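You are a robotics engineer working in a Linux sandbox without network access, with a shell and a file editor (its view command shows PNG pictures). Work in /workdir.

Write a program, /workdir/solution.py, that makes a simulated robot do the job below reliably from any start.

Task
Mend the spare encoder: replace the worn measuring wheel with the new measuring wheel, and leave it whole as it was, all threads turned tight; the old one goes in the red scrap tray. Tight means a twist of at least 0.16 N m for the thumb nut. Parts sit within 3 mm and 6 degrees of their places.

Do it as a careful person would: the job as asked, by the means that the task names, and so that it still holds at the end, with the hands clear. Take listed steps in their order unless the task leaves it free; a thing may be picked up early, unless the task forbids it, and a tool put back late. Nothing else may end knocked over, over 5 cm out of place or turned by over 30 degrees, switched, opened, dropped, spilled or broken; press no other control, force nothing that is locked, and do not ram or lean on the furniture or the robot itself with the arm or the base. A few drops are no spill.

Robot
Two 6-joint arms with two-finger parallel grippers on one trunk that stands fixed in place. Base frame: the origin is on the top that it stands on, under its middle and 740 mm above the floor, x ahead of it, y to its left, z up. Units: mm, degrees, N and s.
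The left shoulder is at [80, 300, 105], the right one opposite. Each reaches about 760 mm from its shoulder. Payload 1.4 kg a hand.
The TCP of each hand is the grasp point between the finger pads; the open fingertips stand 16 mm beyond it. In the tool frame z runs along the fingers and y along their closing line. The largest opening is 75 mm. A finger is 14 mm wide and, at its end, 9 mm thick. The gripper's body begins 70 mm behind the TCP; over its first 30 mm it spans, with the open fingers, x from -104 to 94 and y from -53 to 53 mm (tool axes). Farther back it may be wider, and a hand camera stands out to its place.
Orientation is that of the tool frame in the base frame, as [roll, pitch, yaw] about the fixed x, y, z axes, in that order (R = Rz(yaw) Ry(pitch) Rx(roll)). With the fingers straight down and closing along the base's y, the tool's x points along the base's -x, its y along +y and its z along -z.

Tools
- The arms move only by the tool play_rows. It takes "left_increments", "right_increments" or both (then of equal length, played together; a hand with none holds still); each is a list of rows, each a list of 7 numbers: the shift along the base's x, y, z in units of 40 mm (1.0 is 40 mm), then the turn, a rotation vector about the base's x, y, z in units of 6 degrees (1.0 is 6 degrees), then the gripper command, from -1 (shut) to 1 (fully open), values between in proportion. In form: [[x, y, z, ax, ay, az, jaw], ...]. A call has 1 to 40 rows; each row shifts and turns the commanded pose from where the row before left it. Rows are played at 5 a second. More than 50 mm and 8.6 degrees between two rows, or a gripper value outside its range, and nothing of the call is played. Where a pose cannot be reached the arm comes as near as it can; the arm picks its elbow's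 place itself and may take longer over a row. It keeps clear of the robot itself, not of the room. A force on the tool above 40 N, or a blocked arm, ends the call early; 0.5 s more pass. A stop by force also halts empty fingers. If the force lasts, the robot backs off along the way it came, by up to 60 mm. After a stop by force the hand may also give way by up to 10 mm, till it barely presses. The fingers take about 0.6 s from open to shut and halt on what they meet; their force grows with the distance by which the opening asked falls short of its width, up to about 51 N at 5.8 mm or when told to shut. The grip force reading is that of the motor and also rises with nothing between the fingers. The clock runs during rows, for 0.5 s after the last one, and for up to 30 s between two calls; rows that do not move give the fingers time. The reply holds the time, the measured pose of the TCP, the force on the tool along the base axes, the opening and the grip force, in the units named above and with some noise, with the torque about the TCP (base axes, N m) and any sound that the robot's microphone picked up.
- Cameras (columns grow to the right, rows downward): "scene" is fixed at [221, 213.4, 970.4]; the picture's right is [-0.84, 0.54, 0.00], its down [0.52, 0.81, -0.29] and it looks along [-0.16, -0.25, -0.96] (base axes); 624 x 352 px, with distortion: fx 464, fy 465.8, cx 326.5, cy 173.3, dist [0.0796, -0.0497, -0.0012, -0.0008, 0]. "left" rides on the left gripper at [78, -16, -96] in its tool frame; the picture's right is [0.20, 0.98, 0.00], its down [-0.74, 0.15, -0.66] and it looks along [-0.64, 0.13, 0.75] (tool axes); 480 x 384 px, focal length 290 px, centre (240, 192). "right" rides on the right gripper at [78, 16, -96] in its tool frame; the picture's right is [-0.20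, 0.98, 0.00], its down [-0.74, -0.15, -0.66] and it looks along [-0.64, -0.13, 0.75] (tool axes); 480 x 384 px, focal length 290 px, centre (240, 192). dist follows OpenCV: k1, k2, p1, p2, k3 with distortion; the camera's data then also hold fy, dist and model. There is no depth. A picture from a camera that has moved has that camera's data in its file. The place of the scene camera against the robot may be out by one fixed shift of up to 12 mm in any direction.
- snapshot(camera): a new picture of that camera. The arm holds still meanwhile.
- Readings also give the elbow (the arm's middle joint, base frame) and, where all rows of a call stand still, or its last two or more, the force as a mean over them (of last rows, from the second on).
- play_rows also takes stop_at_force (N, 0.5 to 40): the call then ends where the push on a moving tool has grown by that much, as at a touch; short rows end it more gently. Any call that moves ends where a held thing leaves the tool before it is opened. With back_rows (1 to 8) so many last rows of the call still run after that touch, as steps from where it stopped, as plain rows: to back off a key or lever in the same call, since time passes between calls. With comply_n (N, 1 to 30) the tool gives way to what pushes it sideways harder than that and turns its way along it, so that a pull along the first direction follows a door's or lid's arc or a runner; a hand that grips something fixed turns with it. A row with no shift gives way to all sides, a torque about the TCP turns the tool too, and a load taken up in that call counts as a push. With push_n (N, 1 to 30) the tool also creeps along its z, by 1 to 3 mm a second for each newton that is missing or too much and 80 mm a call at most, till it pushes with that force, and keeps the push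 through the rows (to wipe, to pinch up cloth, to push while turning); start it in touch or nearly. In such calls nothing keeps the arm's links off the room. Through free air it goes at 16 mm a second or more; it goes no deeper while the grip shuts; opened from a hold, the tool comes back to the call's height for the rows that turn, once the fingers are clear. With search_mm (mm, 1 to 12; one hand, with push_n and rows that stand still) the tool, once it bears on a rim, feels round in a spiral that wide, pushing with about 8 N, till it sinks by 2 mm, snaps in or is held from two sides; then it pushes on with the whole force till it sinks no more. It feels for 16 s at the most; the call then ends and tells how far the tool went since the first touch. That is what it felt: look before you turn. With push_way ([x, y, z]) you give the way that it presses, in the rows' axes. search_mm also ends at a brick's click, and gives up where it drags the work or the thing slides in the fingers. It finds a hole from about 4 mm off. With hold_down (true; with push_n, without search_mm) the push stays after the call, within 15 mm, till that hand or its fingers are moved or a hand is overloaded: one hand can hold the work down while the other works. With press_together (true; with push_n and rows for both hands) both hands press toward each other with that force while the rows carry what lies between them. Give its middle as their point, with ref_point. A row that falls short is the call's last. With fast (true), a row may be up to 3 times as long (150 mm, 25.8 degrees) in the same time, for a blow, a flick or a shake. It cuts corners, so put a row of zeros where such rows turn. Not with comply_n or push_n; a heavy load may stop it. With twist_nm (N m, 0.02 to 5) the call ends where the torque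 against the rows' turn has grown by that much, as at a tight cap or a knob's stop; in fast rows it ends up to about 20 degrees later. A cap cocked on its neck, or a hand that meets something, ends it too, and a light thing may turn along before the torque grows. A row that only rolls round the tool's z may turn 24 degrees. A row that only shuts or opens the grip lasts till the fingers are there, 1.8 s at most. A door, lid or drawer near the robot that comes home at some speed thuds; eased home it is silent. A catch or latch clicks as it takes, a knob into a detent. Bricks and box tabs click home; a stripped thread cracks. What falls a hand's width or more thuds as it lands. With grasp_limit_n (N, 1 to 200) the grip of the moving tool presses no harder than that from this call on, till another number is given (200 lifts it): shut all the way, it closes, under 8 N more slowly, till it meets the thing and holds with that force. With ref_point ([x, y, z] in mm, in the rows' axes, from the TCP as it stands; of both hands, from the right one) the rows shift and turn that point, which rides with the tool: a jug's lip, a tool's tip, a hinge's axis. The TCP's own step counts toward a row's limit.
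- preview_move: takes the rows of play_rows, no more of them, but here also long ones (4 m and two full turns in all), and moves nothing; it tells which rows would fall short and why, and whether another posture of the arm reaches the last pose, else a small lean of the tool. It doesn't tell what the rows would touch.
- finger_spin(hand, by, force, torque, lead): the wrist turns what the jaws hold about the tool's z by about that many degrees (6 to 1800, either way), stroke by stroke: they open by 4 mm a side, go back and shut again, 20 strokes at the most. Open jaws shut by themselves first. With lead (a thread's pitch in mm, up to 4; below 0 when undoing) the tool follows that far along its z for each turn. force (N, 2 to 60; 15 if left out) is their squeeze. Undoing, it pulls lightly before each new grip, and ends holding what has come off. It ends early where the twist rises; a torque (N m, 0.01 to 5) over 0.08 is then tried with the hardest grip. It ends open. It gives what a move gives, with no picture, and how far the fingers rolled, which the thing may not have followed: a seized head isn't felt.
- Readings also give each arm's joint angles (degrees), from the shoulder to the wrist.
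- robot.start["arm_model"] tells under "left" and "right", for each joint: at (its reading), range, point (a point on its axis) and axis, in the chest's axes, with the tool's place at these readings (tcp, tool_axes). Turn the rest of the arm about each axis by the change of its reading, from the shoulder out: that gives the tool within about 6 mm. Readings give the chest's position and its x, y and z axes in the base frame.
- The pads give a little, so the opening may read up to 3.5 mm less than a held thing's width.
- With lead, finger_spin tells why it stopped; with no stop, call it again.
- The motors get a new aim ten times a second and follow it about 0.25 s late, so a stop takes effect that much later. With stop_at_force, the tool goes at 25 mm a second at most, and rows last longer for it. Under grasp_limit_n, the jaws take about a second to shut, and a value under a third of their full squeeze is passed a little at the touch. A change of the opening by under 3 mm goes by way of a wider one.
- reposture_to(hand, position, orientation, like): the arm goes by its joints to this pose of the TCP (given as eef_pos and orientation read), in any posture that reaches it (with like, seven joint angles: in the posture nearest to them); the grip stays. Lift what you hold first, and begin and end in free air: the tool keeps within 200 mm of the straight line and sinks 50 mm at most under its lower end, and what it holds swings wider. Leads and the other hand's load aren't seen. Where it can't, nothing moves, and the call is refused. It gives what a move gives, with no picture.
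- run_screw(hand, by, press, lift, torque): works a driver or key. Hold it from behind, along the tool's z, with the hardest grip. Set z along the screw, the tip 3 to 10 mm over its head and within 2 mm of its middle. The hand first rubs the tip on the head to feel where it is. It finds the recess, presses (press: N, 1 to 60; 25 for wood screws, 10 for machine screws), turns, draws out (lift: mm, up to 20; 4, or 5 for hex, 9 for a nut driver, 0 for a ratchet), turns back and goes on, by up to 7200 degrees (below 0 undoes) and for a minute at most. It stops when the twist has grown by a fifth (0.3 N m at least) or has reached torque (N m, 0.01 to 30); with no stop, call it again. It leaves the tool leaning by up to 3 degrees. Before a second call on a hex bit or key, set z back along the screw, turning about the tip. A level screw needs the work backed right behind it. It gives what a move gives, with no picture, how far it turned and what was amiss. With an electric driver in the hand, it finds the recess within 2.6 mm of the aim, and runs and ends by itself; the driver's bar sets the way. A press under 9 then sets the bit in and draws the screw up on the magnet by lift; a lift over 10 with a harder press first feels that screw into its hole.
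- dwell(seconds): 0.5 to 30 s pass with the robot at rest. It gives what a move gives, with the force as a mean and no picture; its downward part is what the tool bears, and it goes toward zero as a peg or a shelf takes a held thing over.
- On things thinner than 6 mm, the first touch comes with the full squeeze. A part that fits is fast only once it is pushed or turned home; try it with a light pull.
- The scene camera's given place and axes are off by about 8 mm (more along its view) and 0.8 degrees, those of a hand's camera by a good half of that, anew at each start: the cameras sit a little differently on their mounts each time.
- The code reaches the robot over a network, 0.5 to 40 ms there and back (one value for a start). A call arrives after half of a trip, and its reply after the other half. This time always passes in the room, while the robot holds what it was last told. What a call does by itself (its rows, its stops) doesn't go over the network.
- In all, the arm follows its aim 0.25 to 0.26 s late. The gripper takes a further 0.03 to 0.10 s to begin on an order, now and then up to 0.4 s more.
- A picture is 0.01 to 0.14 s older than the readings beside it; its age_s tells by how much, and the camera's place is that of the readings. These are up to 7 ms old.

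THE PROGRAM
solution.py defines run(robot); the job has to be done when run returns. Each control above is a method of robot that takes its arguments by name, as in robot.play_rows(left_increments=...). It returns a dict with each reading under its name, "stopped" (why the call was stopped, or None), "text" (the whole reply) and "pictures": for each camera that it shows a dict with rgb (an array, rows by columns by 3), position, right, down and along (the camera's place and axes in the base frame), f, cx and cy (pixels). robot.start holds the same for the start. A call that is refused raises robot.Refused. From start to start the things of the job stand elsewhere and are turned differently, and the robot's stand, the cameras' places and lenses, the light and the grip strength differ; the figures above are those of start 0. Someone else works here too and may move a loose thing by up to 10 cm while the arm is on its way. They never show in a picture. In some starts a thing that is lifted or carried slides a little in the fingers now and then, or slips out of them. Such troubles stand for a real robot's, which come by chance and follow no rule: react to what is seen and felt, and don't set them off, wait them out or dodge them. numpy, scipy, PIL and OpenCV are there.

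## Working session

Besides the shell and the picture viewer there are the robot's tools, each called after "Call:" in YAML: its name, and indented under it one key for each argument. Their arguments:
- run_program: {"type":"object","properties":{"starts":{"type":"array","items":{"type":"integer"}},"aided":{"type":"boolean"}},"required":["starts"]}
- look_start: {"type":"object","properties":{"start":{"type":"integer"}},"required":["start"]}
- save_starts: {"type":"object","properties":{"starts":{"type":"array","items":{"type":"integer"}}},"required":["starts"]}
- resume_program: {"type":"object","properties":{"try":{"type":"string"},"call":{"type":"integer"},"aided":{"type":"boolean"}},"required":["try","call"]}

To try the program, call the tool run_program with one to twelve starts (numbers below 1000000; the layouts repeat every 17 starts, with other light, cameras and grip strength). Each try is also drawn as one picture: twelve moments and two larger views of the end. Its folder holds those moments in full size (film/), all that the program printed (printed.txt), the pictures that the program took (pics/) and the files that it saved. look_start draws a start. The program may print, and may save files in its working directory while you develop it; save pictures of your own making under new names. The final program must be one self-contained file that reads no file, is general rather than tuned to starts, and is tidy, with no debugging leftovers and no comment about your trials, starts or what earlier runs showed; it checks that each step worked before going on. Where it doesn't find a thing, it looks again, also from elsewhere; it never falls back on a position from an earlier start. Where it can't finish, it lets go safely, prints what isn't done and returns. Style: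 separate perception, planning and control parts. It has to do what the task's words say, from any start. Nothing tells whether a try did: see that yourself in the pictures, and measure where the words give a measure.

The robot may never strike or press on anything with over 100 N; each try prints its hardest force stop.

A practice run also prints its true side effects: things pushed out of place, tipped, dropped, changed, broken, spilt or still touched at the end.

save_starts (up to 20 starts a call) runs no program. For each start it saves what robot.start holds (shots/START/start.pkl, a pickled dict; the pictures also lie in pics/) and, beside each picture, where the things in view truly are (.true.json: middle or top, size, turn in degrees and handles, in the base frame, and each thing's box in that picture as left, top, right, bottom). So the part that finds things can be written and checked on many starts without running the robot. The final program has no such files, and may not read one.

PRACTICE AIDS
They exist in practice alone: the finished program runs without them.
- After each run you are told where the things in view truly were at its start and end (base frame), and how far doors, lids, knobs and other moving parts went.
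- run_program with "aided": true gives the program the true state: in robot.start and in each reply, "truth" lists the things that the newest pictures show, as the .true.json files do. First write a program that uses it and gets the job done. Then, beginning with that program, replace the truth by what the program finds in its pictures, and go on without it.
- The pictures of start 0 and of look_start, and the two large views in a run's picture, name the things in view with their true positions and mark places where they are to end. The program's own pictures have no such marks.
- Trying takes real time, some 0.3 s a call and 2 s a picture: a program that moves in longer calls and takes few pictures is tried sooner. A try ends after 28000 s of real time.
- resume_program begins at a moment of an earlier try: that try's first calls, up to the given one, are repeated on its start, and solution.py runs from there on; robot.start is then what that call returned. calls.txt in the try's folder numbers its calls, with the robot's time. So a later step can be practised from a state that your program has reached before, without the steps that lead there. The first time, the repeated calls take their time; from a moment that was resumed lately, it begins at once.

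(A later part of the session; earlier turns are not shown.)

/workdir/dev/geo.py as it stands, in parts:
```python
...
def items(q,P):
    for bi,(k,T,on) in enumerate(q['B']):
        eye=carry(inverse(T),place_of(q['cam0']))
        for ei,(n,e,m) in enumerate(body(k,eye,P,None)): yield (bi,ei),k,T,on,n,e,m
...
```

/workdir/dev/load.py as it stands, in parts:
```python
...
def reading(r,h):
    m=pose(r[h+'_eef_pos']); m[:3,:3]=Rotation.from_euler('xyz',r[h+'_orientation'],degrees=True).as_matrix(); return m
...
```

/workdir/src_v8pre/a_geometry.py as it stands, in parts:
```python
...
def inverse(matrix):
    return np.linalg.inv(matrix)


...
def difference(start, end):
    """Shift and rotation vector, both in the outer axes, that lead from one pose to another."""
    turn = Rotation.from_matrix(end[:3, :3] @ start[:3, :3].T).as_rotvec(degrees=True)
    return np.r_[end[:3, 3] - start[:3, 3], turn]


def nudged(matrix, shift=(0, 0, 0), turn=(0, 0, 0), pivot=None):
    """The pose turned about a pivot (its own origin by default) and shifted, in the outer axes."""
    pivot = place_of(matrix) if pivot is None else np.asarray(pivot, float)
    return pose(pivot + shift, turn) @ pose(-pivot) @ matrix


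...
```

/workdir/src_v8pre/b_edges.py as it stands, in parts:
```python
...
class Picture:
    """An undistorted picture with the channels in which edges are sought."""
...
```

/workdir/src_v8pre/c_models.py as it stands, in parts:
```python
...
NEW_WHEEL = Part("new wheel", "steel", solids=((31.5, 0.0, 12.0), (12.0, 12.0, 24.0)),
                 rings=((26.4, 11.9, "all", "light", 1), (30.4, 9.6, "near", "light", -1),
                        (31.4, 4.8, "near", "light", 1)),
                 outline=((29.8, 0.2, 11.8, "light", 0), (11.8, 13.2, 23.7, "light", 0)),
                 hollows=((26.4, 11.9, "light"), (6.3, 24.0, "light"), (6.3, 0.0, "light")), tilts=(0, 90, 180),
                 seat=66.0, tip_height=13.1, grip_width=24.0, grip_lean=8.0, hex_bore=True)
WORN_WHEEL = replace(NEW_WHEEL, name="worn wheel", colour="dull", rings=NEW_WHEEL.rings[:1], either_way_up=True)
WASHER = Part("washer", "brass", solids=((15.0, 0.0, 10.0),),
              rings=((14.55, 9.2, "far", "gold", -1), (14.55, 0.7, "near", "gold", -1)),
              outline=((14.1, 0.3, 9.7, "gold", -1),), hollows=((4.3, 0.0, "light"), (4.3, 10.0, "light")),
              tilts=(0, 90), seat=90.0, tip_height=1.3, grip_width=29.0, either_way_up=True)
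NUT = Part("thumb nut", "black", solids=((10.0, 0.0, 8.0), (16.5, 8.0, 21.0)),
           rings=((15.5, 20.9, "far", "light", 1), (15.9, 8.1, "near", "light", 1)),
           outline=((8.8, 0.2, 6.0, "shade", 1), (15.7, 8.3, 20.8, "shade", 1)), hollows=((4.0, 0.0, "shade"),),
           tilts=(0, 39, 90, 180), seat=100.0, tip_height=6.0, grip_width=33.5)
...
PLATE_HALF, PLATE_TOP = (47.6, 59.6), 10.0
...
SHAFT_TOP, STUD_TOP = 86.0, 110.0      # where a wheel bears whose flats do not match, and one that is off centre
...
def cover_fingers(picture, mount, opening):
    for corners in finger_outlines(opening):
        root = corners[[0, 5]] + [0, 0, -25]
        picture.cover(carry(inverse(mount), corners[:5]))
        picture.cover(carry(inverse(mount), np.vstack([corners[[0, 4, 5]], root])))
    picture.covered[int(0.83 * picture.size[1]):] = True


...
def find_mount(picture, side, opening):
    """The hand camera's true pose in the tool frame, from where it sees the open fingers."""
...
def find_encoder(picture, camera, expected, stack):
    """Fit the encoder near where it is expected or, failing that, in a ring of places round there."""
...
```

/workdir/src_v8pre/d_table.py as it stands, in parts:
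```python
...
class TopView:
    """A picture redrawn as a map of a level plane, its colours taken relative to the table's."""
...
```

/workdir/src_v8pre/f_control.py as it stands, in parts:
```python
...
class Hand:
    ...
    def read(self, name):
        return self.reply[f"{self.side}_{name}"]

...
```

```bash
cd /workdir && cat src/f_control.py; cat dev/load.py dev/tail.py dev/perch.py; ls runs | tail -30
```

```text
# =====================================================================================
# Control: one hand, moved in the true frame
# =====================================================================================

ROW_SHIFT, ROW_TURN, MOST_ROWS = 40.0, 6.0, 40
MOST_LEAD = np.array([10, 10, 20, 4, 4, 4])
TOUCH_LEAD = 6.0            # the arm presses with about 1 N for each mm by which the command leads
DRAG_FORCE = 6.0
SHOULDER_HEIGHT = 105.0
BACKLASH = 10.0             # lead that friction may swallow where the way reverses


def between(start, end, shift_step, turn_step):
    """Evenly spaced poses after start, up to end."""
    change = difference(start, end)
    count = max(1, int(np.ceil(max(length(change[:3]) / shift_step, length(change[3:]) / turn_step))))
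    return [nudged(start, change[:3] * k / count, change[3:] * k / count) for k in range(1, count + 1)]


class Hand:
    """An arm with its gripper and camera."""

    def __init__(self, robot, side):
        self.robot, self.side, self.reply = robot, side, robot.start
        self.foot = np.array(robot.start["arm_model"][side]["point"][0], float) * [1, 1, 0]
        self.rest = self.command = self.reading
        self.asked_opening = FULL_OPENING
        self.mount = designed_mount(side)
        self.error, self.error_bearing = np.zeros(6), 0.0       # how far the tool truly lies from its reading
        self.lag = None                                         # how far it trails the command on its way down
        self.droop = 8.0                                        # and on its way up
        self.trail = []                                         # the routes by which it came from its rest
        self.load, self.hold = None, None                       # the part held, and its pose in the tool frame

    def read(self, name):
        return self.reply[f"{self.side}_{name}"]

    @property
    def reading(self):
        turn = Rotation.from_euler("xyz", self.read("orientation"), degrees=True).as_rotvec(degrees=True)
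        return pose(self.read("eef_pos"), turn)

    @property
    def opening(self):
        return self.read("grip_width")

    @property
    def tool(self):
        return self._corrected(self.reading, 1)

    @property
    def height(self):
        return self.tool[2, 3]

    @property
    def camera(self):
        return self.tool @ self.mount

    @property
    def aim(self):
        """The commanded pose in the true frame."""
        return self._corrected(self.command, 1)

    @property
    def carried(self):
        """The pose of the part held."""
        return self.tool @ self.hold

    @property
    def hang(self):
        """How far the fingertips or their load reach below the TCP."""
        return max(FINGER_REACH, self.height - self.load.lowest(self.carried) if self.load else 0)

    def _corrected(self, tool, sign):
        """The error added or taken off; its tilt swings round with the arm."""
        read_place = place_of(tool) - (self.error[:3] if sign < 0 else 0)
        swing = pose(turn=(0, 0, bearing(read_place - self.foot) - self.error_bearing))
        return nudged(tool, sign * self.error[:3], sign * carry(swing, self.error[3:]))

    def learn(self, true_tool):
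        self.error = difference(self.reading, true_tool)
        self.error_bearing = bearing(place_of(self.reading) - self.foot)

    def learn_depth(self, felt_height):
        """A touch tells the load's height, and with that its place along the camera's line of sight."""
        sight, surprise = place_of(self.carried) - place_of(self.camera), felt_height - self.carried[2, 3]
        self.hold = inverse(self.tool) @ nudged(self.carried, 0.7 * surprise * sight / sight[2])

    def look(self, with_fingers=False):
        picture = Picture(self.robot.snapshot(camera=self.side)["pictures"][self.side])
        if not with_fingers:
            cover_fingers(picture, self.mount, self.opening)
        return picture

    def _rows(self, steps):
        rows, last = [], self.command
        for target, opening in steps:
            command = self._corrected(target, -1)
            change = difference(last, command) / ([ROW_SHIFT] * 3 + [ROW_TURN] * 3)
            rows.append([*change.round(6).tolist(), float(np.clip(2 * opening / FULL_OPENING - 1, -1, 1))])
            last = command
        return {f"{self.side}_increments": rows}, last

    def play(self, steps, **options):
        """Play (true pose, opening) rows; returns why the call was cut short, or None."""
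        for first in range(0, len(steps), MOST_ROWS):
            batch = steps[first:first + MOST_ROWS]
            rows, self.command = self._rows(batch)
            self.asked_opening = batch[-1][1]
            self.reply = self.robot.play_rows(**rows, **options)
            hitch = self.reply["stopped"] or ("out of reach" if "out of reach" in self.reply["text"] else None)
            if hitch:
                self.command = self.reading
            if self.load and self.opening < self.load.grip_width - 9:
                part, self.load = self.load, None
                raise Retry(f"the {part.name} slipped out of the fingers")
            if hitch:
                return hitch
        return None

    def _steps(self, targets, speed, opening=None):
        steps, last = [], self.aim
        for target in targets:
            steps += between(last, target, speed / 5, 8.0)
            last = target
        return [(step, self.asked_opening if opening is None else opening) for step in steps]

    def preview(self, *targets):
        """What the robot says about passing through these poses."""
        rows, _ = self._rows([(target, self.asked_opening) for target in targets])
        return self.robot.preview_move(**rows)["text"]

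    def reaches(self, *targets):
        return "short" not in self.preview(*targets)

    def move(self, *targets, speed=120.0, **options):
        return self.play(self._steps(targets, speed), **options)

    def travel(self, route):
        self.lag = None
        self.trail.append(route)
        return self.move(*route, speed=150)

    def grip(self, opening, **options):
        return self.play([(self.aim, opening)] * 2, **options)

    def grasp(self, part, place):
        """Shut on a part that has this pose."""
        self.grip(SHUT)
        if not -6 < self.opening - part.width_when(place) < 2.5:
            self.grip(opening_for(max(part.width_when(place), self.opening)))
            raise Retry(f"the fingers missed the {part.name}")
        self.load, self.hold = part, inverse(self.tool) @ place
        self.hold[1, 3] = 0.0

    def release(self):
        self.relax()
        self.load = None
        self.grip(opening_for(self.opening + 2))

    def _steer(self, target, shift, gain):
        """Move the command by a shift and by a share of what the tool misses the target by."""
        lead = difference(target, self.aim) + gain * difference(self.tool, target)
        lead = np.clip(lead, -MOST_LEAD, MOST_LEAD)
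        lead[2] = self.aim[2, 3] + shift - target[2, 3]
        return self.move(nudged(target, lead[:3], lead[3:]))

    def settle(self, target, within=0.8, degrees=0.8, tries=5):
        """Lead the command on until friction has let the tool come to the target."""
        for _ in range(tries):
            miss = difference(self.tool, target)
            if length(miss[:2]) < within and abs(miss[2]) < 2 * within and length(miss[3:]) < degrees:
                return
            self._steer(target, 0.8 * miss[2], 0.8)

    def lower(self, line, height, step=4.0, gain=0.7):
        """Go down to a height along the vertical through a pose; tells whether something stopped the tool."""
        moving = False
        if self.lag is None:
            self.lag = self.height - self.aim[2, 3] + BACKLASH
        while self.height > height + 0.5:
            if self.surplus > TOUCH_LEAD:
                return True
            before, drop = self.height, min(step, self.height - height)
            drop = drop if moving else max(drop, 2.0)
            if self._steer(line, -drop, gain if self.surplus < 2 else 0):
                return True
            moving = before - self.height > 0.7 * drop
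            if moving:
                self.lag = self.height - self.aim[2, 3]
        return False

    @property
    def surplus(self):
        """How much farther the command has gone down than the tool has followed it."""
        return self.height - self.aim[2, 3] - (self.lag or 0)

    def relax(self):
        """Take the command back so far that the tool bears on nothing."""
        if self.surplus > 0:
            self.move(raised(self.aim, self.surplus + 1))

    def ease_off(self):
        """Lift the tool just clear of what it bears on, since fingers that scrape the table jolt the arm."""
        if self.surplus > 1.5:
            clear = self.height + 1.2
            self.relax()
            for _ in range(8):
                if self.height > clear:
                    break
                self.move(raised(self.aim, 1.5))

    def rise(self, height, speed=50.0):
        """Go straight up to at least this height; tells whether the tool got there."""
        self.lag = None
        while self.height < height and self.aim[2, 3] - self.height < 20:
            goal = max(height + self.droop, self.aim[2, 3] + height - self.height) + 1
            if self.move(raised(self.aim, goal - self.aim[2, 3]), speed=speed):
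                break
        return self.height > height - 3

    def wiggle(self, shift, roll, tilt):
        """Circle, roll and rock the load while it bears on something, to let it find its way."""
        centre, pivot = self.aim, place_of(self.aim @ self.hold)
        poses = [nudged(centre, size * shift * direction(60.0 * k),
                        size * tilt * direction(-45.0 * k) + [0, 0, size * roll * np.sin(k * np.pi / 6)], pivot)
                 for k, size in enumerate(np.interp(np.arange(25), (0, 3, 20, 24), (0, 1, 1, 0)))]
        self.play([(step, self.asked_opening) for step in poses])

    def drag(self, way, distance):
        """Bear lightly on what the fingertips touch and draw it along; returns how far it came."""
        def gone():
            return (carry(self.tool, (0, 0, FINGER_REACH)) - start) * [1, 1, 0]

        start = carry(self.tool, (0, 0, FINGER_REACH))
        for _ in range(12):
            lift, ahead = np.clip(0.5 * (self.read("wrist_force")[2] - DRAG_FORCE), -2, 4), nudged(self.aim, 12 * way)
            if gone() @ way > distance or not self.reaches(ahead, raised(ahead, 30)):
                break
            if self.move(nudged(self.aim, 6 * way + [0, 0, lift])):
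                break
        self.move(nudged(self.aim, min(0, difference(self.aim, self.tool)[:3] @ way) * way))
        return gone()

    def sidestep(self):
        """Leave a spot from which the robot allows no way straight up."""
        for angle in range(0, 360, 45):
            beside = nudged(self.aim, 12 * direction(angle) + [0, 0, 8])
            if self.reaches(beside, raised(beside, 30)):
                self.move(beside, raised(beside, 30), speed=40)
                return

    def roll_till_it_sinks(self):
        """Turn a hexagonal bore that bears on its shaft until the two match."""
        start = self.height
        for _ in range(16):
            self.move(*self.turning(4))
            if start - self.height > 2:
                return

    def turning(self, angle, rate=8.0):
        """Poses that turn the command about the upright axis of what is held, following the thread."""
        centre = place_of(self.aim) + (place_of(self.carried) - place_of(self.tool) if self.load else 0)
        count = int(np.ceil(abs(angle) / rate))
        return [nudged(self.aim, (0, 0, PITCH * turn / 360), (0, 0, turn), centre)
                for turn in np.linspace(0, angle, count + 1)[1:]]

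    def regrip(self, target, lead, opening):
        """Open, roll back to the target and shut again; returns a better lead for the next time."""
        self.load = None
        self.play([(self.aim, opening)] + self._steps([nudged(target, lead[:3], lead[3:])], 120, opening))
        lead = np.clip(lead + 0.6 * difference(self.tool, target), -MOST_LEAD, MOST_LEAD)
        self.settle(target, 2.0, 2.5, tries=2)
        self.grip(SHUT)
        return lead

    def comes_up(self):
        """Pull lightly on what is held; tells whether it followed."""
        start, before = self.aim, self.height
        self.move(raised(start, 14), speed=25)
        print("rise", round(self.height - before, 1))  # DEBUG
        if self.height - before > 4:
            return True
        self.move(start)
        return False

    def outlines(self):
        """Point sets whose hulls hold the gripper and the arm's links."""
        cube, ball = np.array(list(product((-1, 1), repeat=3))), cylinder_points(1, -0.7, 0.7)
        shoulder, elbow = np.array([self.foot + [0, 0, SHOULDER_HEIGHT], self.read("elbow")]) + self.error[:3]
        wrist = carry(self.tool, (-45, 0, -240))
        return [carry(self.tool, cube * (140, 75, 130) + (10, 0, -110)),
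                np.vstack([shoulder + 45 * ball, elbow + 60 * ball]), np.vstack([elbow + 60 * ball, wrist + 60 * ball])]
import glob,sys,types,pickle
src=''.join(open(f).read() for f in sorted(glob.glob('/workdir/src/[a-y]_*.py')))
exec(compile(src,'all','exec'))
np.set_printoptions(precision=2,suppress=True,linewidth=170)
def shots(path):
    L=pickle.load(open(path,'rb')); out=[]; last=None
    for n,k,o in L:
        if 'left_eef_pos' in o: last=o
        if n=='snapshot': out.append((k['camera'],last,o['pictures'][k['camera']],o.get('truth')))
    return L[0][2],out
def reading(r,h):
    m=pose(r[h+'_eef_pos']); m[:3,:3]=Rotation.from_euler('xyz',r[h+'_orientation'],degrees=True).as_matrix(); return m
def draw(pic,cam,items,box=None,k=2.5,S=None,gamma=0.7):
    """items: [(model,pose)]"""
    im=(255*(pic.rgb/255)**gamma).astype(np.uint8)
    cx,cy,h=box or (240,192,240); S=S or int(2*h*k); k=S/(2*h); o=np.array([cx-h,cy-h])
    im=cv2.warpAffine(im,np.array([[k,0,-o[0]*k],[0,k,-o[1]*k]]),(S,S),flags=cv2.INTER_CUBIC)
    for (m,p),col in zip(items,[(0,255,0),(255,0,255),(0,255,255)]):
        for e,px,n in visible_edges(pic,m,inverse(cam)@p):
            for q in px: cv2.circle(im,tuple(((q-o)*k*8).round().astype(int)),6,col,-1,cv2.LINE_AA,3)
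    return im
def save(tiles,cols,path='/workdir/dev/v.png'):
    while len(tiles)%cols: tiles.append(tiles[0]*0)
    cv2.imwrite(path,np.vstack([np.hstack(tiles[i:i+cols]) for i in range(0,len(tiles),cols)])[:,:,::-1])


# ---------------- development only ----------------
import pickle as _pickle, time as _time
np.set_printoptions(precision=1, suppress=True, linewidth=170)
class _Rec:
    def __init__(s, robot):
        s.r = robot; s.start = robot.start; s.log = [('start', {}, robot.start)]; s.Refused = robot.Refused; s.out = open('trace.txt', 'w')
    def __getattr__(s, n):
        f = getattr(s.r, n)
        def g(**k):
            import sys
            o = f(**k); s.log.append((n, k, o)); names = []; fr = sys._getframe(1)
            while fr and fr.f_code.co_name != 'run': names.append(fr.f_code.co_name); fr = fr.f_back
            line = f"{len(s.log)-1} {'<'.join(x for x in names if x not in ('play', 'move', '_job'))[:48]} "
            if 'left_eef_pos' in o:
                h = 'right' if 'right_increments' in k or k.get('hand') == 'right' else 'left'
                rows = k.get(h + '_increments'); d = np.sum(rows, 0)[:6] * [40, 40, 40, 6, 6, 6] if rows else ''
                line += f"t{o['t']} {h[0]} d{d} p{o[h+'_eef_pos']} o{o[h+'_orientation']} F{o[h+'_wrist_force']} Mz{o[h+'_moment'][2]} w{o[h+'_grip_width']} g{o[h+'_grasp_force']} "
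                line += ' | '.join(l for l in o['text'].split('\n') if not l.startswith(('left_', 'right_', 'chest', 't:', 'left joints', 'right joints')))
            elif n == 'snapshot':
                t = o.get('truth') or []; t = t['things'] if isinstance(t, dict) else t
                line += k['camera'] + ' ' + '; '.join(f"{x['name'][:5]} {[int(v) for v in x['centre']]} y{x['yaw']:.0f} t{x['tilt']}" for x in t if 'centre' in x and 'tray' not in x['name'])
            else: line += o['text'][:200]
            print(line, file=s.out, flush=True)
            return o
        return g
_job = run
def run(robot):
    import builtins
    rec = _Rec(robot); t0 = _time.time(); plain = builtins.print
    def both(*a, **k):
        if 'file' in k or str(a[0])[0].isupper(): plain(*a, **k)
        if 'file' not in k: plain('##', *a, file=rec.out, flush=True)
    globals()['print'] = both
    try: _job(rec)
    finally:
        _pickle.dump(rec.log, open('log.pkl', 'wb')); print('real time', round(_time.time() - t0))

# injected faults: each wheel is let go once over the shaft, turned off its flats
_lift = Job.lift_off; _done = set()
def _perch(self, part):
    hand = self.hand
    hand.move(*hand.turning(np.random.uniform(14, 46)))
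    hand.move(raised(hand.aim, SHAFT_TOP + np.random.uniform(4, 14) - hand.carried[2, 3]), speed=30)
    hand.load = None; hand.grip(45.0); hand.rise(170)
    raise Retry(f"the {part.name} was dropped on purpose")
def _lift_off(self, part):
    _lift(self, part)
    if part is WORN_WHEEL and part not in _done:
        _done.add(part); _perch(self, part)
Job.lift_off = _lift_off
_bring2 = Job.bring_over_stud
def _over(self, heading):
    line = _bring2(self, heading); part = self.hand.load
    if part is NEW_WHEEL and part not in _done:
        _done.add(part); _perch(self, part)
    return line
Job.bring_over_stud = _over
044_start385
044_start393
044_start394
044_start395
044_start396
044_start397
045_start380
045_start385
045_start389
045_start390
045_start391
045_start392
045_start393
045_start394
045_start395
045_start396
045_start398
045_start399
046_start380
046_start392
046_start397
046_start399
046_start412
046_start413
046_start414
046_start415
046_start416
046_start417
046_start418
046_start419
```

```bash
cd /workdir && grep -n -A3 "^186 \|^223 \|^240 " runs/046_start414/trace.txt | cut -c1-330 | head -30; grep -c "## spindle" runs/04[2-6]_*/trace.txt | awk -F: '{s+=$2} END{print s}'; nproc; grep -n -B1 -A3 "^387 " runs/046_start380/trace.txt | cut -c1-300; grep -n -B1 -A3 "^277 " runs/046_start416/trace.txt | cut -c1-300
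```

```text
226:186 look<sight_encoder<visit_encoder<locate<persist left new m [122, 191, 12] y-83 t0; clamp [257, 62, 5] y-72 t0; thumb [209, 141, 11] y-3 t0; worn  [132, 30, 98] y-77 t6
227-## fix [ 8.8 24.3 -6.   4.  -1.9 -0. ] 0.96 64
228-## spindle worn wheel [ 0.5  0.4 18.6 -0.2  0.4 -0. ] 0.54 26
229-187 preview<route<go_to_rest<wide_views<search<locat every row is in reach
--
292:223 look<sight_encoder<visit_encoder<locate<persist left new m [122, 191, 12] y-83 t0; clamp [257, 62, 5] y-72 t0; thumb [209, 141, 11] y-3 t0; worn  [132, 30, 98] y-77 t6
293-## fix [ 8.2 24.2 -6.   3.9 -2.2 -0.1] 0.98 64
294-## spindle worn wheel [-0.3  0.2 19.7 -0.5  0.2 -0. ] 0.5 24
295-224 preview<route<go_to_rest<wide_views<search<locat every row is in reach
--
321:240 look<sight_encoder<visit_encoder<locate<persist left new m [122, 191, 12] y-83 t0; clamp [257, 62, 5] y-72 t0; thumb [209, 141, 11] y-3 t0; worn  [132, 30, 98] y-77 t6
322-## fix [ 8.3 25.6 -6.5  3.4 -2.4 -0. ] 0.94 45
323-## spindle worn wheel [ 0.9  0.1 17.4 -0.2  0.8 -0. ] 0.44 21
324-241 preview<route<go_to_rest<wide_views<search<locat every row is in reach
199
2
471-386 travel<travel<go<visit_encoder<locate<persist t486.5 l d[-178.4 -265.5   38.8   -2.7  -11.6  -90.3] p[119.7, 18.3, 155.9] o[179.6, 16.0, 90.4] F[-0.8, 2.8, -2.5] Mz0.02 w44.7 g0.0 
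472:387 look<sight_encoder<visit_encoder<locate<persist left new m [131, 29, 98] y-136 t5; clamp [257, 64, 5] y-71 t0; thumb [209, 141, 11] y-4 t0; worn  [225, -147, 16] y-167 t0
473-## bad fix 0.65 66
474-## Setback: the encoder was not made out.
475-388 preview<route<go_to_rest<persist every row is in reach
352-276 travel<travel<go<visit_encoder<locate<persist t448.1 l d[-177.1 -267.4   34.1   -2.8  -11.4  -90.8] p[121.6, 22.3, 150.2] o[-179.7, 13.6, 91.0] F[-1.3, 6.4, -4.3] Mz0.09 w44.5 g0.1 
353:277 look<sight_encoder<visit_encoder<locate<persist left new m [129, 31, 98] y-72 t4; clamp [255, 72, 5] y-72 t0; thumb [203, 147, 11] y-5 t0; worn  [246, -133, 16] y-81 t0
354-## bad fix 0.67 70
355-## Setback: the encoder was not made out.
356-278 preview<route<go_to_rest<persist every row is in reach
```

```bash
cd /workdir && cat > dev/mk_spindle.py <<'EOF'
exec(open('/workdir/dev/load.py').read())
import re, builtins
out=[]
PARTS={p.name:p for p in (WORN_WHEEL,NEW_WHEEL,WASHER,NUT)}
for d in sorted(glob.glob('/workdir/runs/04[2-6]_*')):
    try:
        T=open(d+'/trace.txt').read().split('\n'); L=pickle.load(open(d+'/log.pkl','rb'))
    except Exception as e:
        print(d,e); continue
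    st=L[0][2]
    first=Picture(st['pictures']['scene'])
    plate=TopView(first,first.stated_pose,PLATE_TOP).plate()
    if plate is None: print(d,'no plate'); continue
    mounts={}
    for n,line in enumerate(T):
        if not line.startswith('## spindle'): continue
        m=re.match(r'## fix \[(.*)\]',T[n-1]); err=np.array(m.group(1).split(),float)
        k=n-1
        while T[k].startswith('##'): k-=1
        i=int(T[k].split()[0]); side=L[i][1]['camera']
        j=i
        while 'left_eef_pos' not in L[j][2]: j-=1
        s=L[j][2]
        if side not in mounts: mounts[side]=find_mount(Picture(st['pictures'][side]),side,75.0).pose
        name=[p for p in PARTS if line.startswith('## spindle '+p)][0]
        t=L[i][2].get('truth') or []; t=t['things'] if isinstance(t,dict) else t
        truth={x['name']:(x['centre'],x['tilt']) for x in t if 'centre' in x}
        out.append(dict(run=d[-12:],i=i,side=side,data=L[i][2]['pictures'][side],mount=mounts[side],width=s[side+'_grip_width'],
                        tool=nudged(reading(s,side),err[:3],err[3:]),plate=plate,part=name,truth=truth,line=line))
pickle.dump(out,open('/workdir/dev/spindle.pkl','wb')); print(len(out)); print(out[0]['truth'])
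EOF
python3 dev/mk_spindle.py
```

```text
199
{'new measuring wheel': ([130.0, 30.0, 78.0], 0), 'clamp washer': ([255.0, 76.0, 5.0], 0), 'thumb nut': ([202.0, 152.0, 11.0], 0), 'worn measuring wheel': ([107.0, -137.0, 16.0], 0), 'scrap tray': ([108.0, -138.0, 14.0], 0)}
```

```bash
cd /workdir && grep -h "## spindle" runs/0[0-4]*/trace.txt 2>/dev/null | awk '{print $3}' | sort | uniq -c; for f in runs/0[0-4]*/trace.txt; do awk -v f=$f '/## spindle (worn|new)/{ if ($(NF-1)<0.56) print f, $0}' $f; done | head -50
```

```text
    201 new
    147 thumb
    166 washer
     54 worn
runs/018_start110/trace.txt ## spindle new wheel [-0.2  0.3 -3.  -0.  -0.1  0. ] 0.21 17
runs/019_start104/trace.txt ## spindle new wheel [ 0.2 -0.2 13.   0.1  0.   0. ] 0.17 15
runs/019_start104/trace.txt ## spindle new wheel [ 0.5  0.5 -1.8 -0.3 -0.1  0. ] 0.22 18
runs/019_start110/trace.txt ## spindle worn wheel [-0.3 -0.4  2.3  0.2 -0.   0. ] 0.17 8
runs/019_start110/trace.txt ## spindle worn wheel [ 0.3  0.1 -1.4 -0.1  0.1  0. ] 0.22 10
runs/019_start110/trace.txt ## spindle worn wheel [-0.2  0.2 -1.8 -0.1 -0.1  0. ] 0.23 10
runs/019_start117/trace.txt ## spindle new wheel [ 0.4  0.4 -3.3 -0.1  0.2 -0. ] 0.26 21
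runs/019_start117/trace.txt ## spindle new wheel [-0.3  0.  -4.1 -0.  -0.1  0. ] 0.22 18
runs/019_start117/trace.txt ## spindle new wheel [-0.4 -0.  -3.6 -0.  -0.   0. ] 0.2 17
runs/022_start221/trace.txt ## spindle new wheel [ 0.1  0.3 -4.  -0.   0.1 -0. ] 0.24 20
runs/022_start221/trace.txt ## spindle new wheel [-0.   0.4 -2.5 -0.1  0.2  0. ] 0.22 18
runs/022_start221/trace.txt ## spindle new wheel [-0.1  0.  -3.4  0.   0.2  0. ] 0.23 19
runs/022_start222/trace.txt ## spindle new wheel [-0.3  0.2 -2.8 -0.  -0.  -0. ] 0.21 17
runs/022_start226/trace.txt ## spindle new wheel [ 0.1  0.   8.6 -0.   0.   0. ] 0.14 12
runs/022_start227/trace.txt ## spindle new wheel [0.  0.1 8.4 0.  0.1 0. ] 0.23 20
runs/022_start228/trace.txt ## spindle worn wheel [-0.2  0.2 25.  -0.2 -0.1 -0. ] 0.15 7
runs/022_start229/trace.txt ## spindle new wheel [ 0.2  0.3 -1.9 -0.1 -0.  -0. ] 0.15 12
runs/022_start229/trace.txt ## spindle new wheel [ 0.2  0.5 -2.1 -0.1  0.1  0. ] 0.25 21
runs/022_start229/trace.txt ## spindle new wheel [-0.4  0.  -3.   0.1  0.1 -0. ] 0.21 17
runs/022_start229/trace.txt ## spindle new wheel [ 0.1  0.6 -0.8 -0.3 -0.1  0. ] 0.19 16
runs/022_start230/trace.txt ## spindle worn wheel [-0.   0.3 -0.4 -0.1 -0.  -0. ] 0.16 7
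runs/022_start230/trace.txt ## spindle new wheel [-0.3  0.1 -3.1  0.   0.  -0. ] 0.17 14
runs/022_start230/trace.txt ## spindle new wheel [ 0.1  0.3  9.9 -0.1  0.  -0. ] 0.19 16
runs/022_start230/trace.txt ## spindle new wheel [ 0.1  0.6 -2.3 -0.2 -0.1  0. ] 0.17 14
runs/022_start231/trace.txt ## spindle new wheel [ 0.2  0.6 -1.5 -0.3  0.1 -0. ] 0.21 17
runs/026_start222/trace.txt ## spindle worn wheel [-0.1  0.2 36.2 -0.2 -0.2 -0. ] 0.22 10
runs/026_start222/trace.txt ## spindle new wheel [-0.   0.  -3.8 -0.1  0.  -0. ] 0.16 13
runs/026_start226/trace.txt ## spindle worn wheel [-0.3 -0.2 32.7 -0.  -0.1  0. ] 0.21 10
runs/026_start228/trace.txt ## spindle worn wheel [ 0.2  0.2 35.7  0.1 -0.   0. ] 0.17 8
runs/026_start228/trace.txt ## spindle new wheel [-0.1 -0.1 -2.1 -0.   0.   0. ] 0.17 14
runs/026_start228/trace.txt ## spindle new wheel [-0.1  0.1 -1.8 -0.1  0.1 -0. ] 0.2 17
runs/026_start228/trace.txt ## spindle new wheel [ 0.2  0.  17.2 -0.   0.1 -0. ] 0.12 10
runs/026_start228/trace.txt ## spindle new wheel [-0.3 -0.  -1.6 -0.  -0.1 -0. ] 0.19 15
runs/026_start228/trace.txt ## spindle new wheel [ 0.1  0.1 -1.6  0.  -0.1 -0. ] 0.16 13
runs/026_start228/trace.txt ## spindle new wheel [ 0.6  0.5 -0.4 -0.2  0.   0. ] 0.18 15
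runs/026_start228/trace.txt ## spindle new wheel [ 0.1 -0.2 -2.7  0.   0.2  0. ] 0.2 16
runs/026_start228/trace.txt ## spindle new wheel [-0.   0.2 -1.3 -0.1 -0.   0. ] 0.18 15
runs/026_start228/trace.txt ## spindle new wheel [ 0.1  0.  -2.3 -0.1  0.1  0. ] 0.15 12
runs/026_start230/trace.txt ## spindle worn wheel [ 0.6  0.4 -1.3 -0.1  0.2 -0. ] 0.16 7
runs/026_start230/trace.txt ## spindle worn wheel [ 0.2  0.3  0.7 -0.2 -0.  -0. ] 0.2 9
runs/026_start231/trace.txt ## spindle new wheel [ 0.6  0.1 -1.7 -0.   0.2 -0. ] 0.18 15
runs/026_start244/trace.txt ## spindle worn wheel [-0.2  0.1 -2.8 -0.1 -0.1 -0. ] 0.16 7
runs/026_start250/trace.txt ## spindle new wheel [-0.2 -0.2 -0.8 -0.1  0.  -0. ] 0.19 15
runs/026_start250/trace.txt ## spindle new wheel [-0.4  0.4 14.4 -0.3 -0.  -0. ] 0.16 14
runs/026_start250/trace.txt ## spindle new wheel [ 0.2  0.  -1.7 -0.   0.1  0. ] 0.18 15
runs/026_start252/trace.txt ## spindle new wheel [ 0.   0.4 -3.4 -0.1 -0.  -0. ] 0.18 15
runs/026_start254/trace.txt ## spindle new wheel [-0.2 -0.2  8.5 -0.   0.1  0. ] 0.18 15
runs/026_start254/trace.txt ## spindle new wheel [-0.   0.3 -3.4  0.   0.2  0. ] 0.23 19
runs/026_start254/trace.txt ## spindle new wheel [ 0.3 -0.4  8.4 -0.   0.1  0. ] 0.19 16
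runs/026_start254/trace.txt ## spindle new wheel [ 0.3  0.1 -2.6  0.  -0.   0. ] 0.15 12
```

```bash
cd /workdir && python3 - <<'EOF'
s=open('dev/mk_spindle.py').read()
s=s.replace("sorted(glob.glob('/workdir/runs/04[2-6]_*'))","sorted(glob.glob('/workdir/runs/04[2-6]_*')+glob.glob('/workdir/runs/02[2-9]_*')+glob.glob('/workdir/runs/03[0-9]_*'))")
s=s.replace("        k=n-1\n","        if d[-12:-9]<'042' and float(line.split()[-2])>0.56: continue\n        k=n-1\n")
s=s.replace("err=np.array(m.group(1).split(),float)","err=np.array(m.group(1).replace('-',' -').split(),float)")
s=s.replace("print(d,e); continue","continue")
open('dev/mk_spindle.py','w').write(s)
EOF
python3 dev/mk_spindle.py
cat > dev/t71.py <<'EOF'
exec(open('/workdir/dev/load.py').read())
D=pickle.load(open('/workdir/dev/spindle.pkl','rb'))
PARTS={p.name:p for p in (WORN_WHEEL,NEW_WHEEL,WASHER,NUT)}
NAMES={'worn measuring wheel':WORN_WHEEL,'new measuring wheel':NEW_WHEEL,'clamp washer':WASHER,'thumb nut':NUT}
out=[]
for d in D:
    if not d['truth']: continue
    on={NAMES[n]:(c[2]-NAMES[n].height/2,t) for n,(c,t) in d['truth'].items() if n in NAMES and np.hypot(c[0]-130,c[1]-30)<8}
    part=PARTS[d['part']]
    p=Picture(d['data']); cover_fingers(p,d['mount'],d['width'])
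    stack=sorted([(q,h) for q,(h,t) in on.items() if q is not part],key=lambda a:a[1])
    stacks=[stack]
    if part.hex_bore and not stack: stacks+=[[(part,h)] for h in (part.seat,SHAFT_TOP)]
    fits=[find_encoder(p,d['tool']@d['mount'],d['plate'],s) for s in stacks]
    f=max(fits,key=lambda f:(f.share>=0.7,f.majority))
    d['cam']=d['plate']@inverse(f.pose)@d['tool']@d['mount']; d['on']={q.name:v for q,v in on.items()}; d['fits']=[(x.share,x.support,difference(f.pose,x.pose)) for x in fits]
    out.append(d)
    if len(fits)>1: print(d['run'],d['i'],d['part'],d['on'],[(round(x.share,2),x.support,round(x.majority)) for x in fits],flush=True)
pickle.dump(out,open('/workdir/dev/spindle2.pkl','wb')); print(len(out))
EOF
time python3 dev/t71.py | tail -170
```

```text
Still running in the background as job /tmp/bash_jobs.1000/2255cdd5a15a (pid 7916).
```

```bash
cat /tmp/bash_jobs.1000/2255cdd5a15a/stdout | tail; cat /tmp/bash_jobs.1000/2255cdd5a15a/stderr | tail; ps aux | grep python | head
```

```text
agent     8143  0.0  0.0   4320  2632 ?        S    22:25   0:00 grep python
```

```bash
sleep 240; cat /tmp/bash_jobs.1000/2255cdd5a15a/stdout | tail -3; ps aux | grep "dev/" | head -3
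```

```text
287
{'new measuring wheel': ([45.0, 153.0, 12.0], 0), 'clamp washer': ([257.0, 69.0, 5.0], 0), 'thumb nut': ([199.0, 151.0, 11.0], 0), 'worn measuring wheel': ([130.0, 30.0, 78.0], 0), 'scrap tray': ([167.0, -160.0, 14.0], 0)}
agent     1205  0.0  0.1   5880  4844 ?        Ss   16:37   0:00 bash /dev/fd/3
agent     7915  0.0  0.0   5880  3080 ?        S    22:04   0:00 bash /dev/fd/3
agent     7916  0.0  0.0   5620  2596 ?        S    22:04   0:00 bash /dev/fd/3
```

```bash
cat /tmp/bash_jobs.1000/2255cdd5a15a/stdout | tail -175 | cut -c1-200; cat /tmp/bash_jobs.1000/2255cdd5a15a/stderr
```

```text
287
{'new measuring wheel': ([45.0, 153.0, 12.0], 0), 'clamp washer': ([257.0, 69.0, 5.0], 0), 'thumb nut': ([199.0, 151.0, 11.0], 0), 'worn measuring wheel': ([130.0, 30.0, 78.0], 0), 'scrap tray': ([167
```

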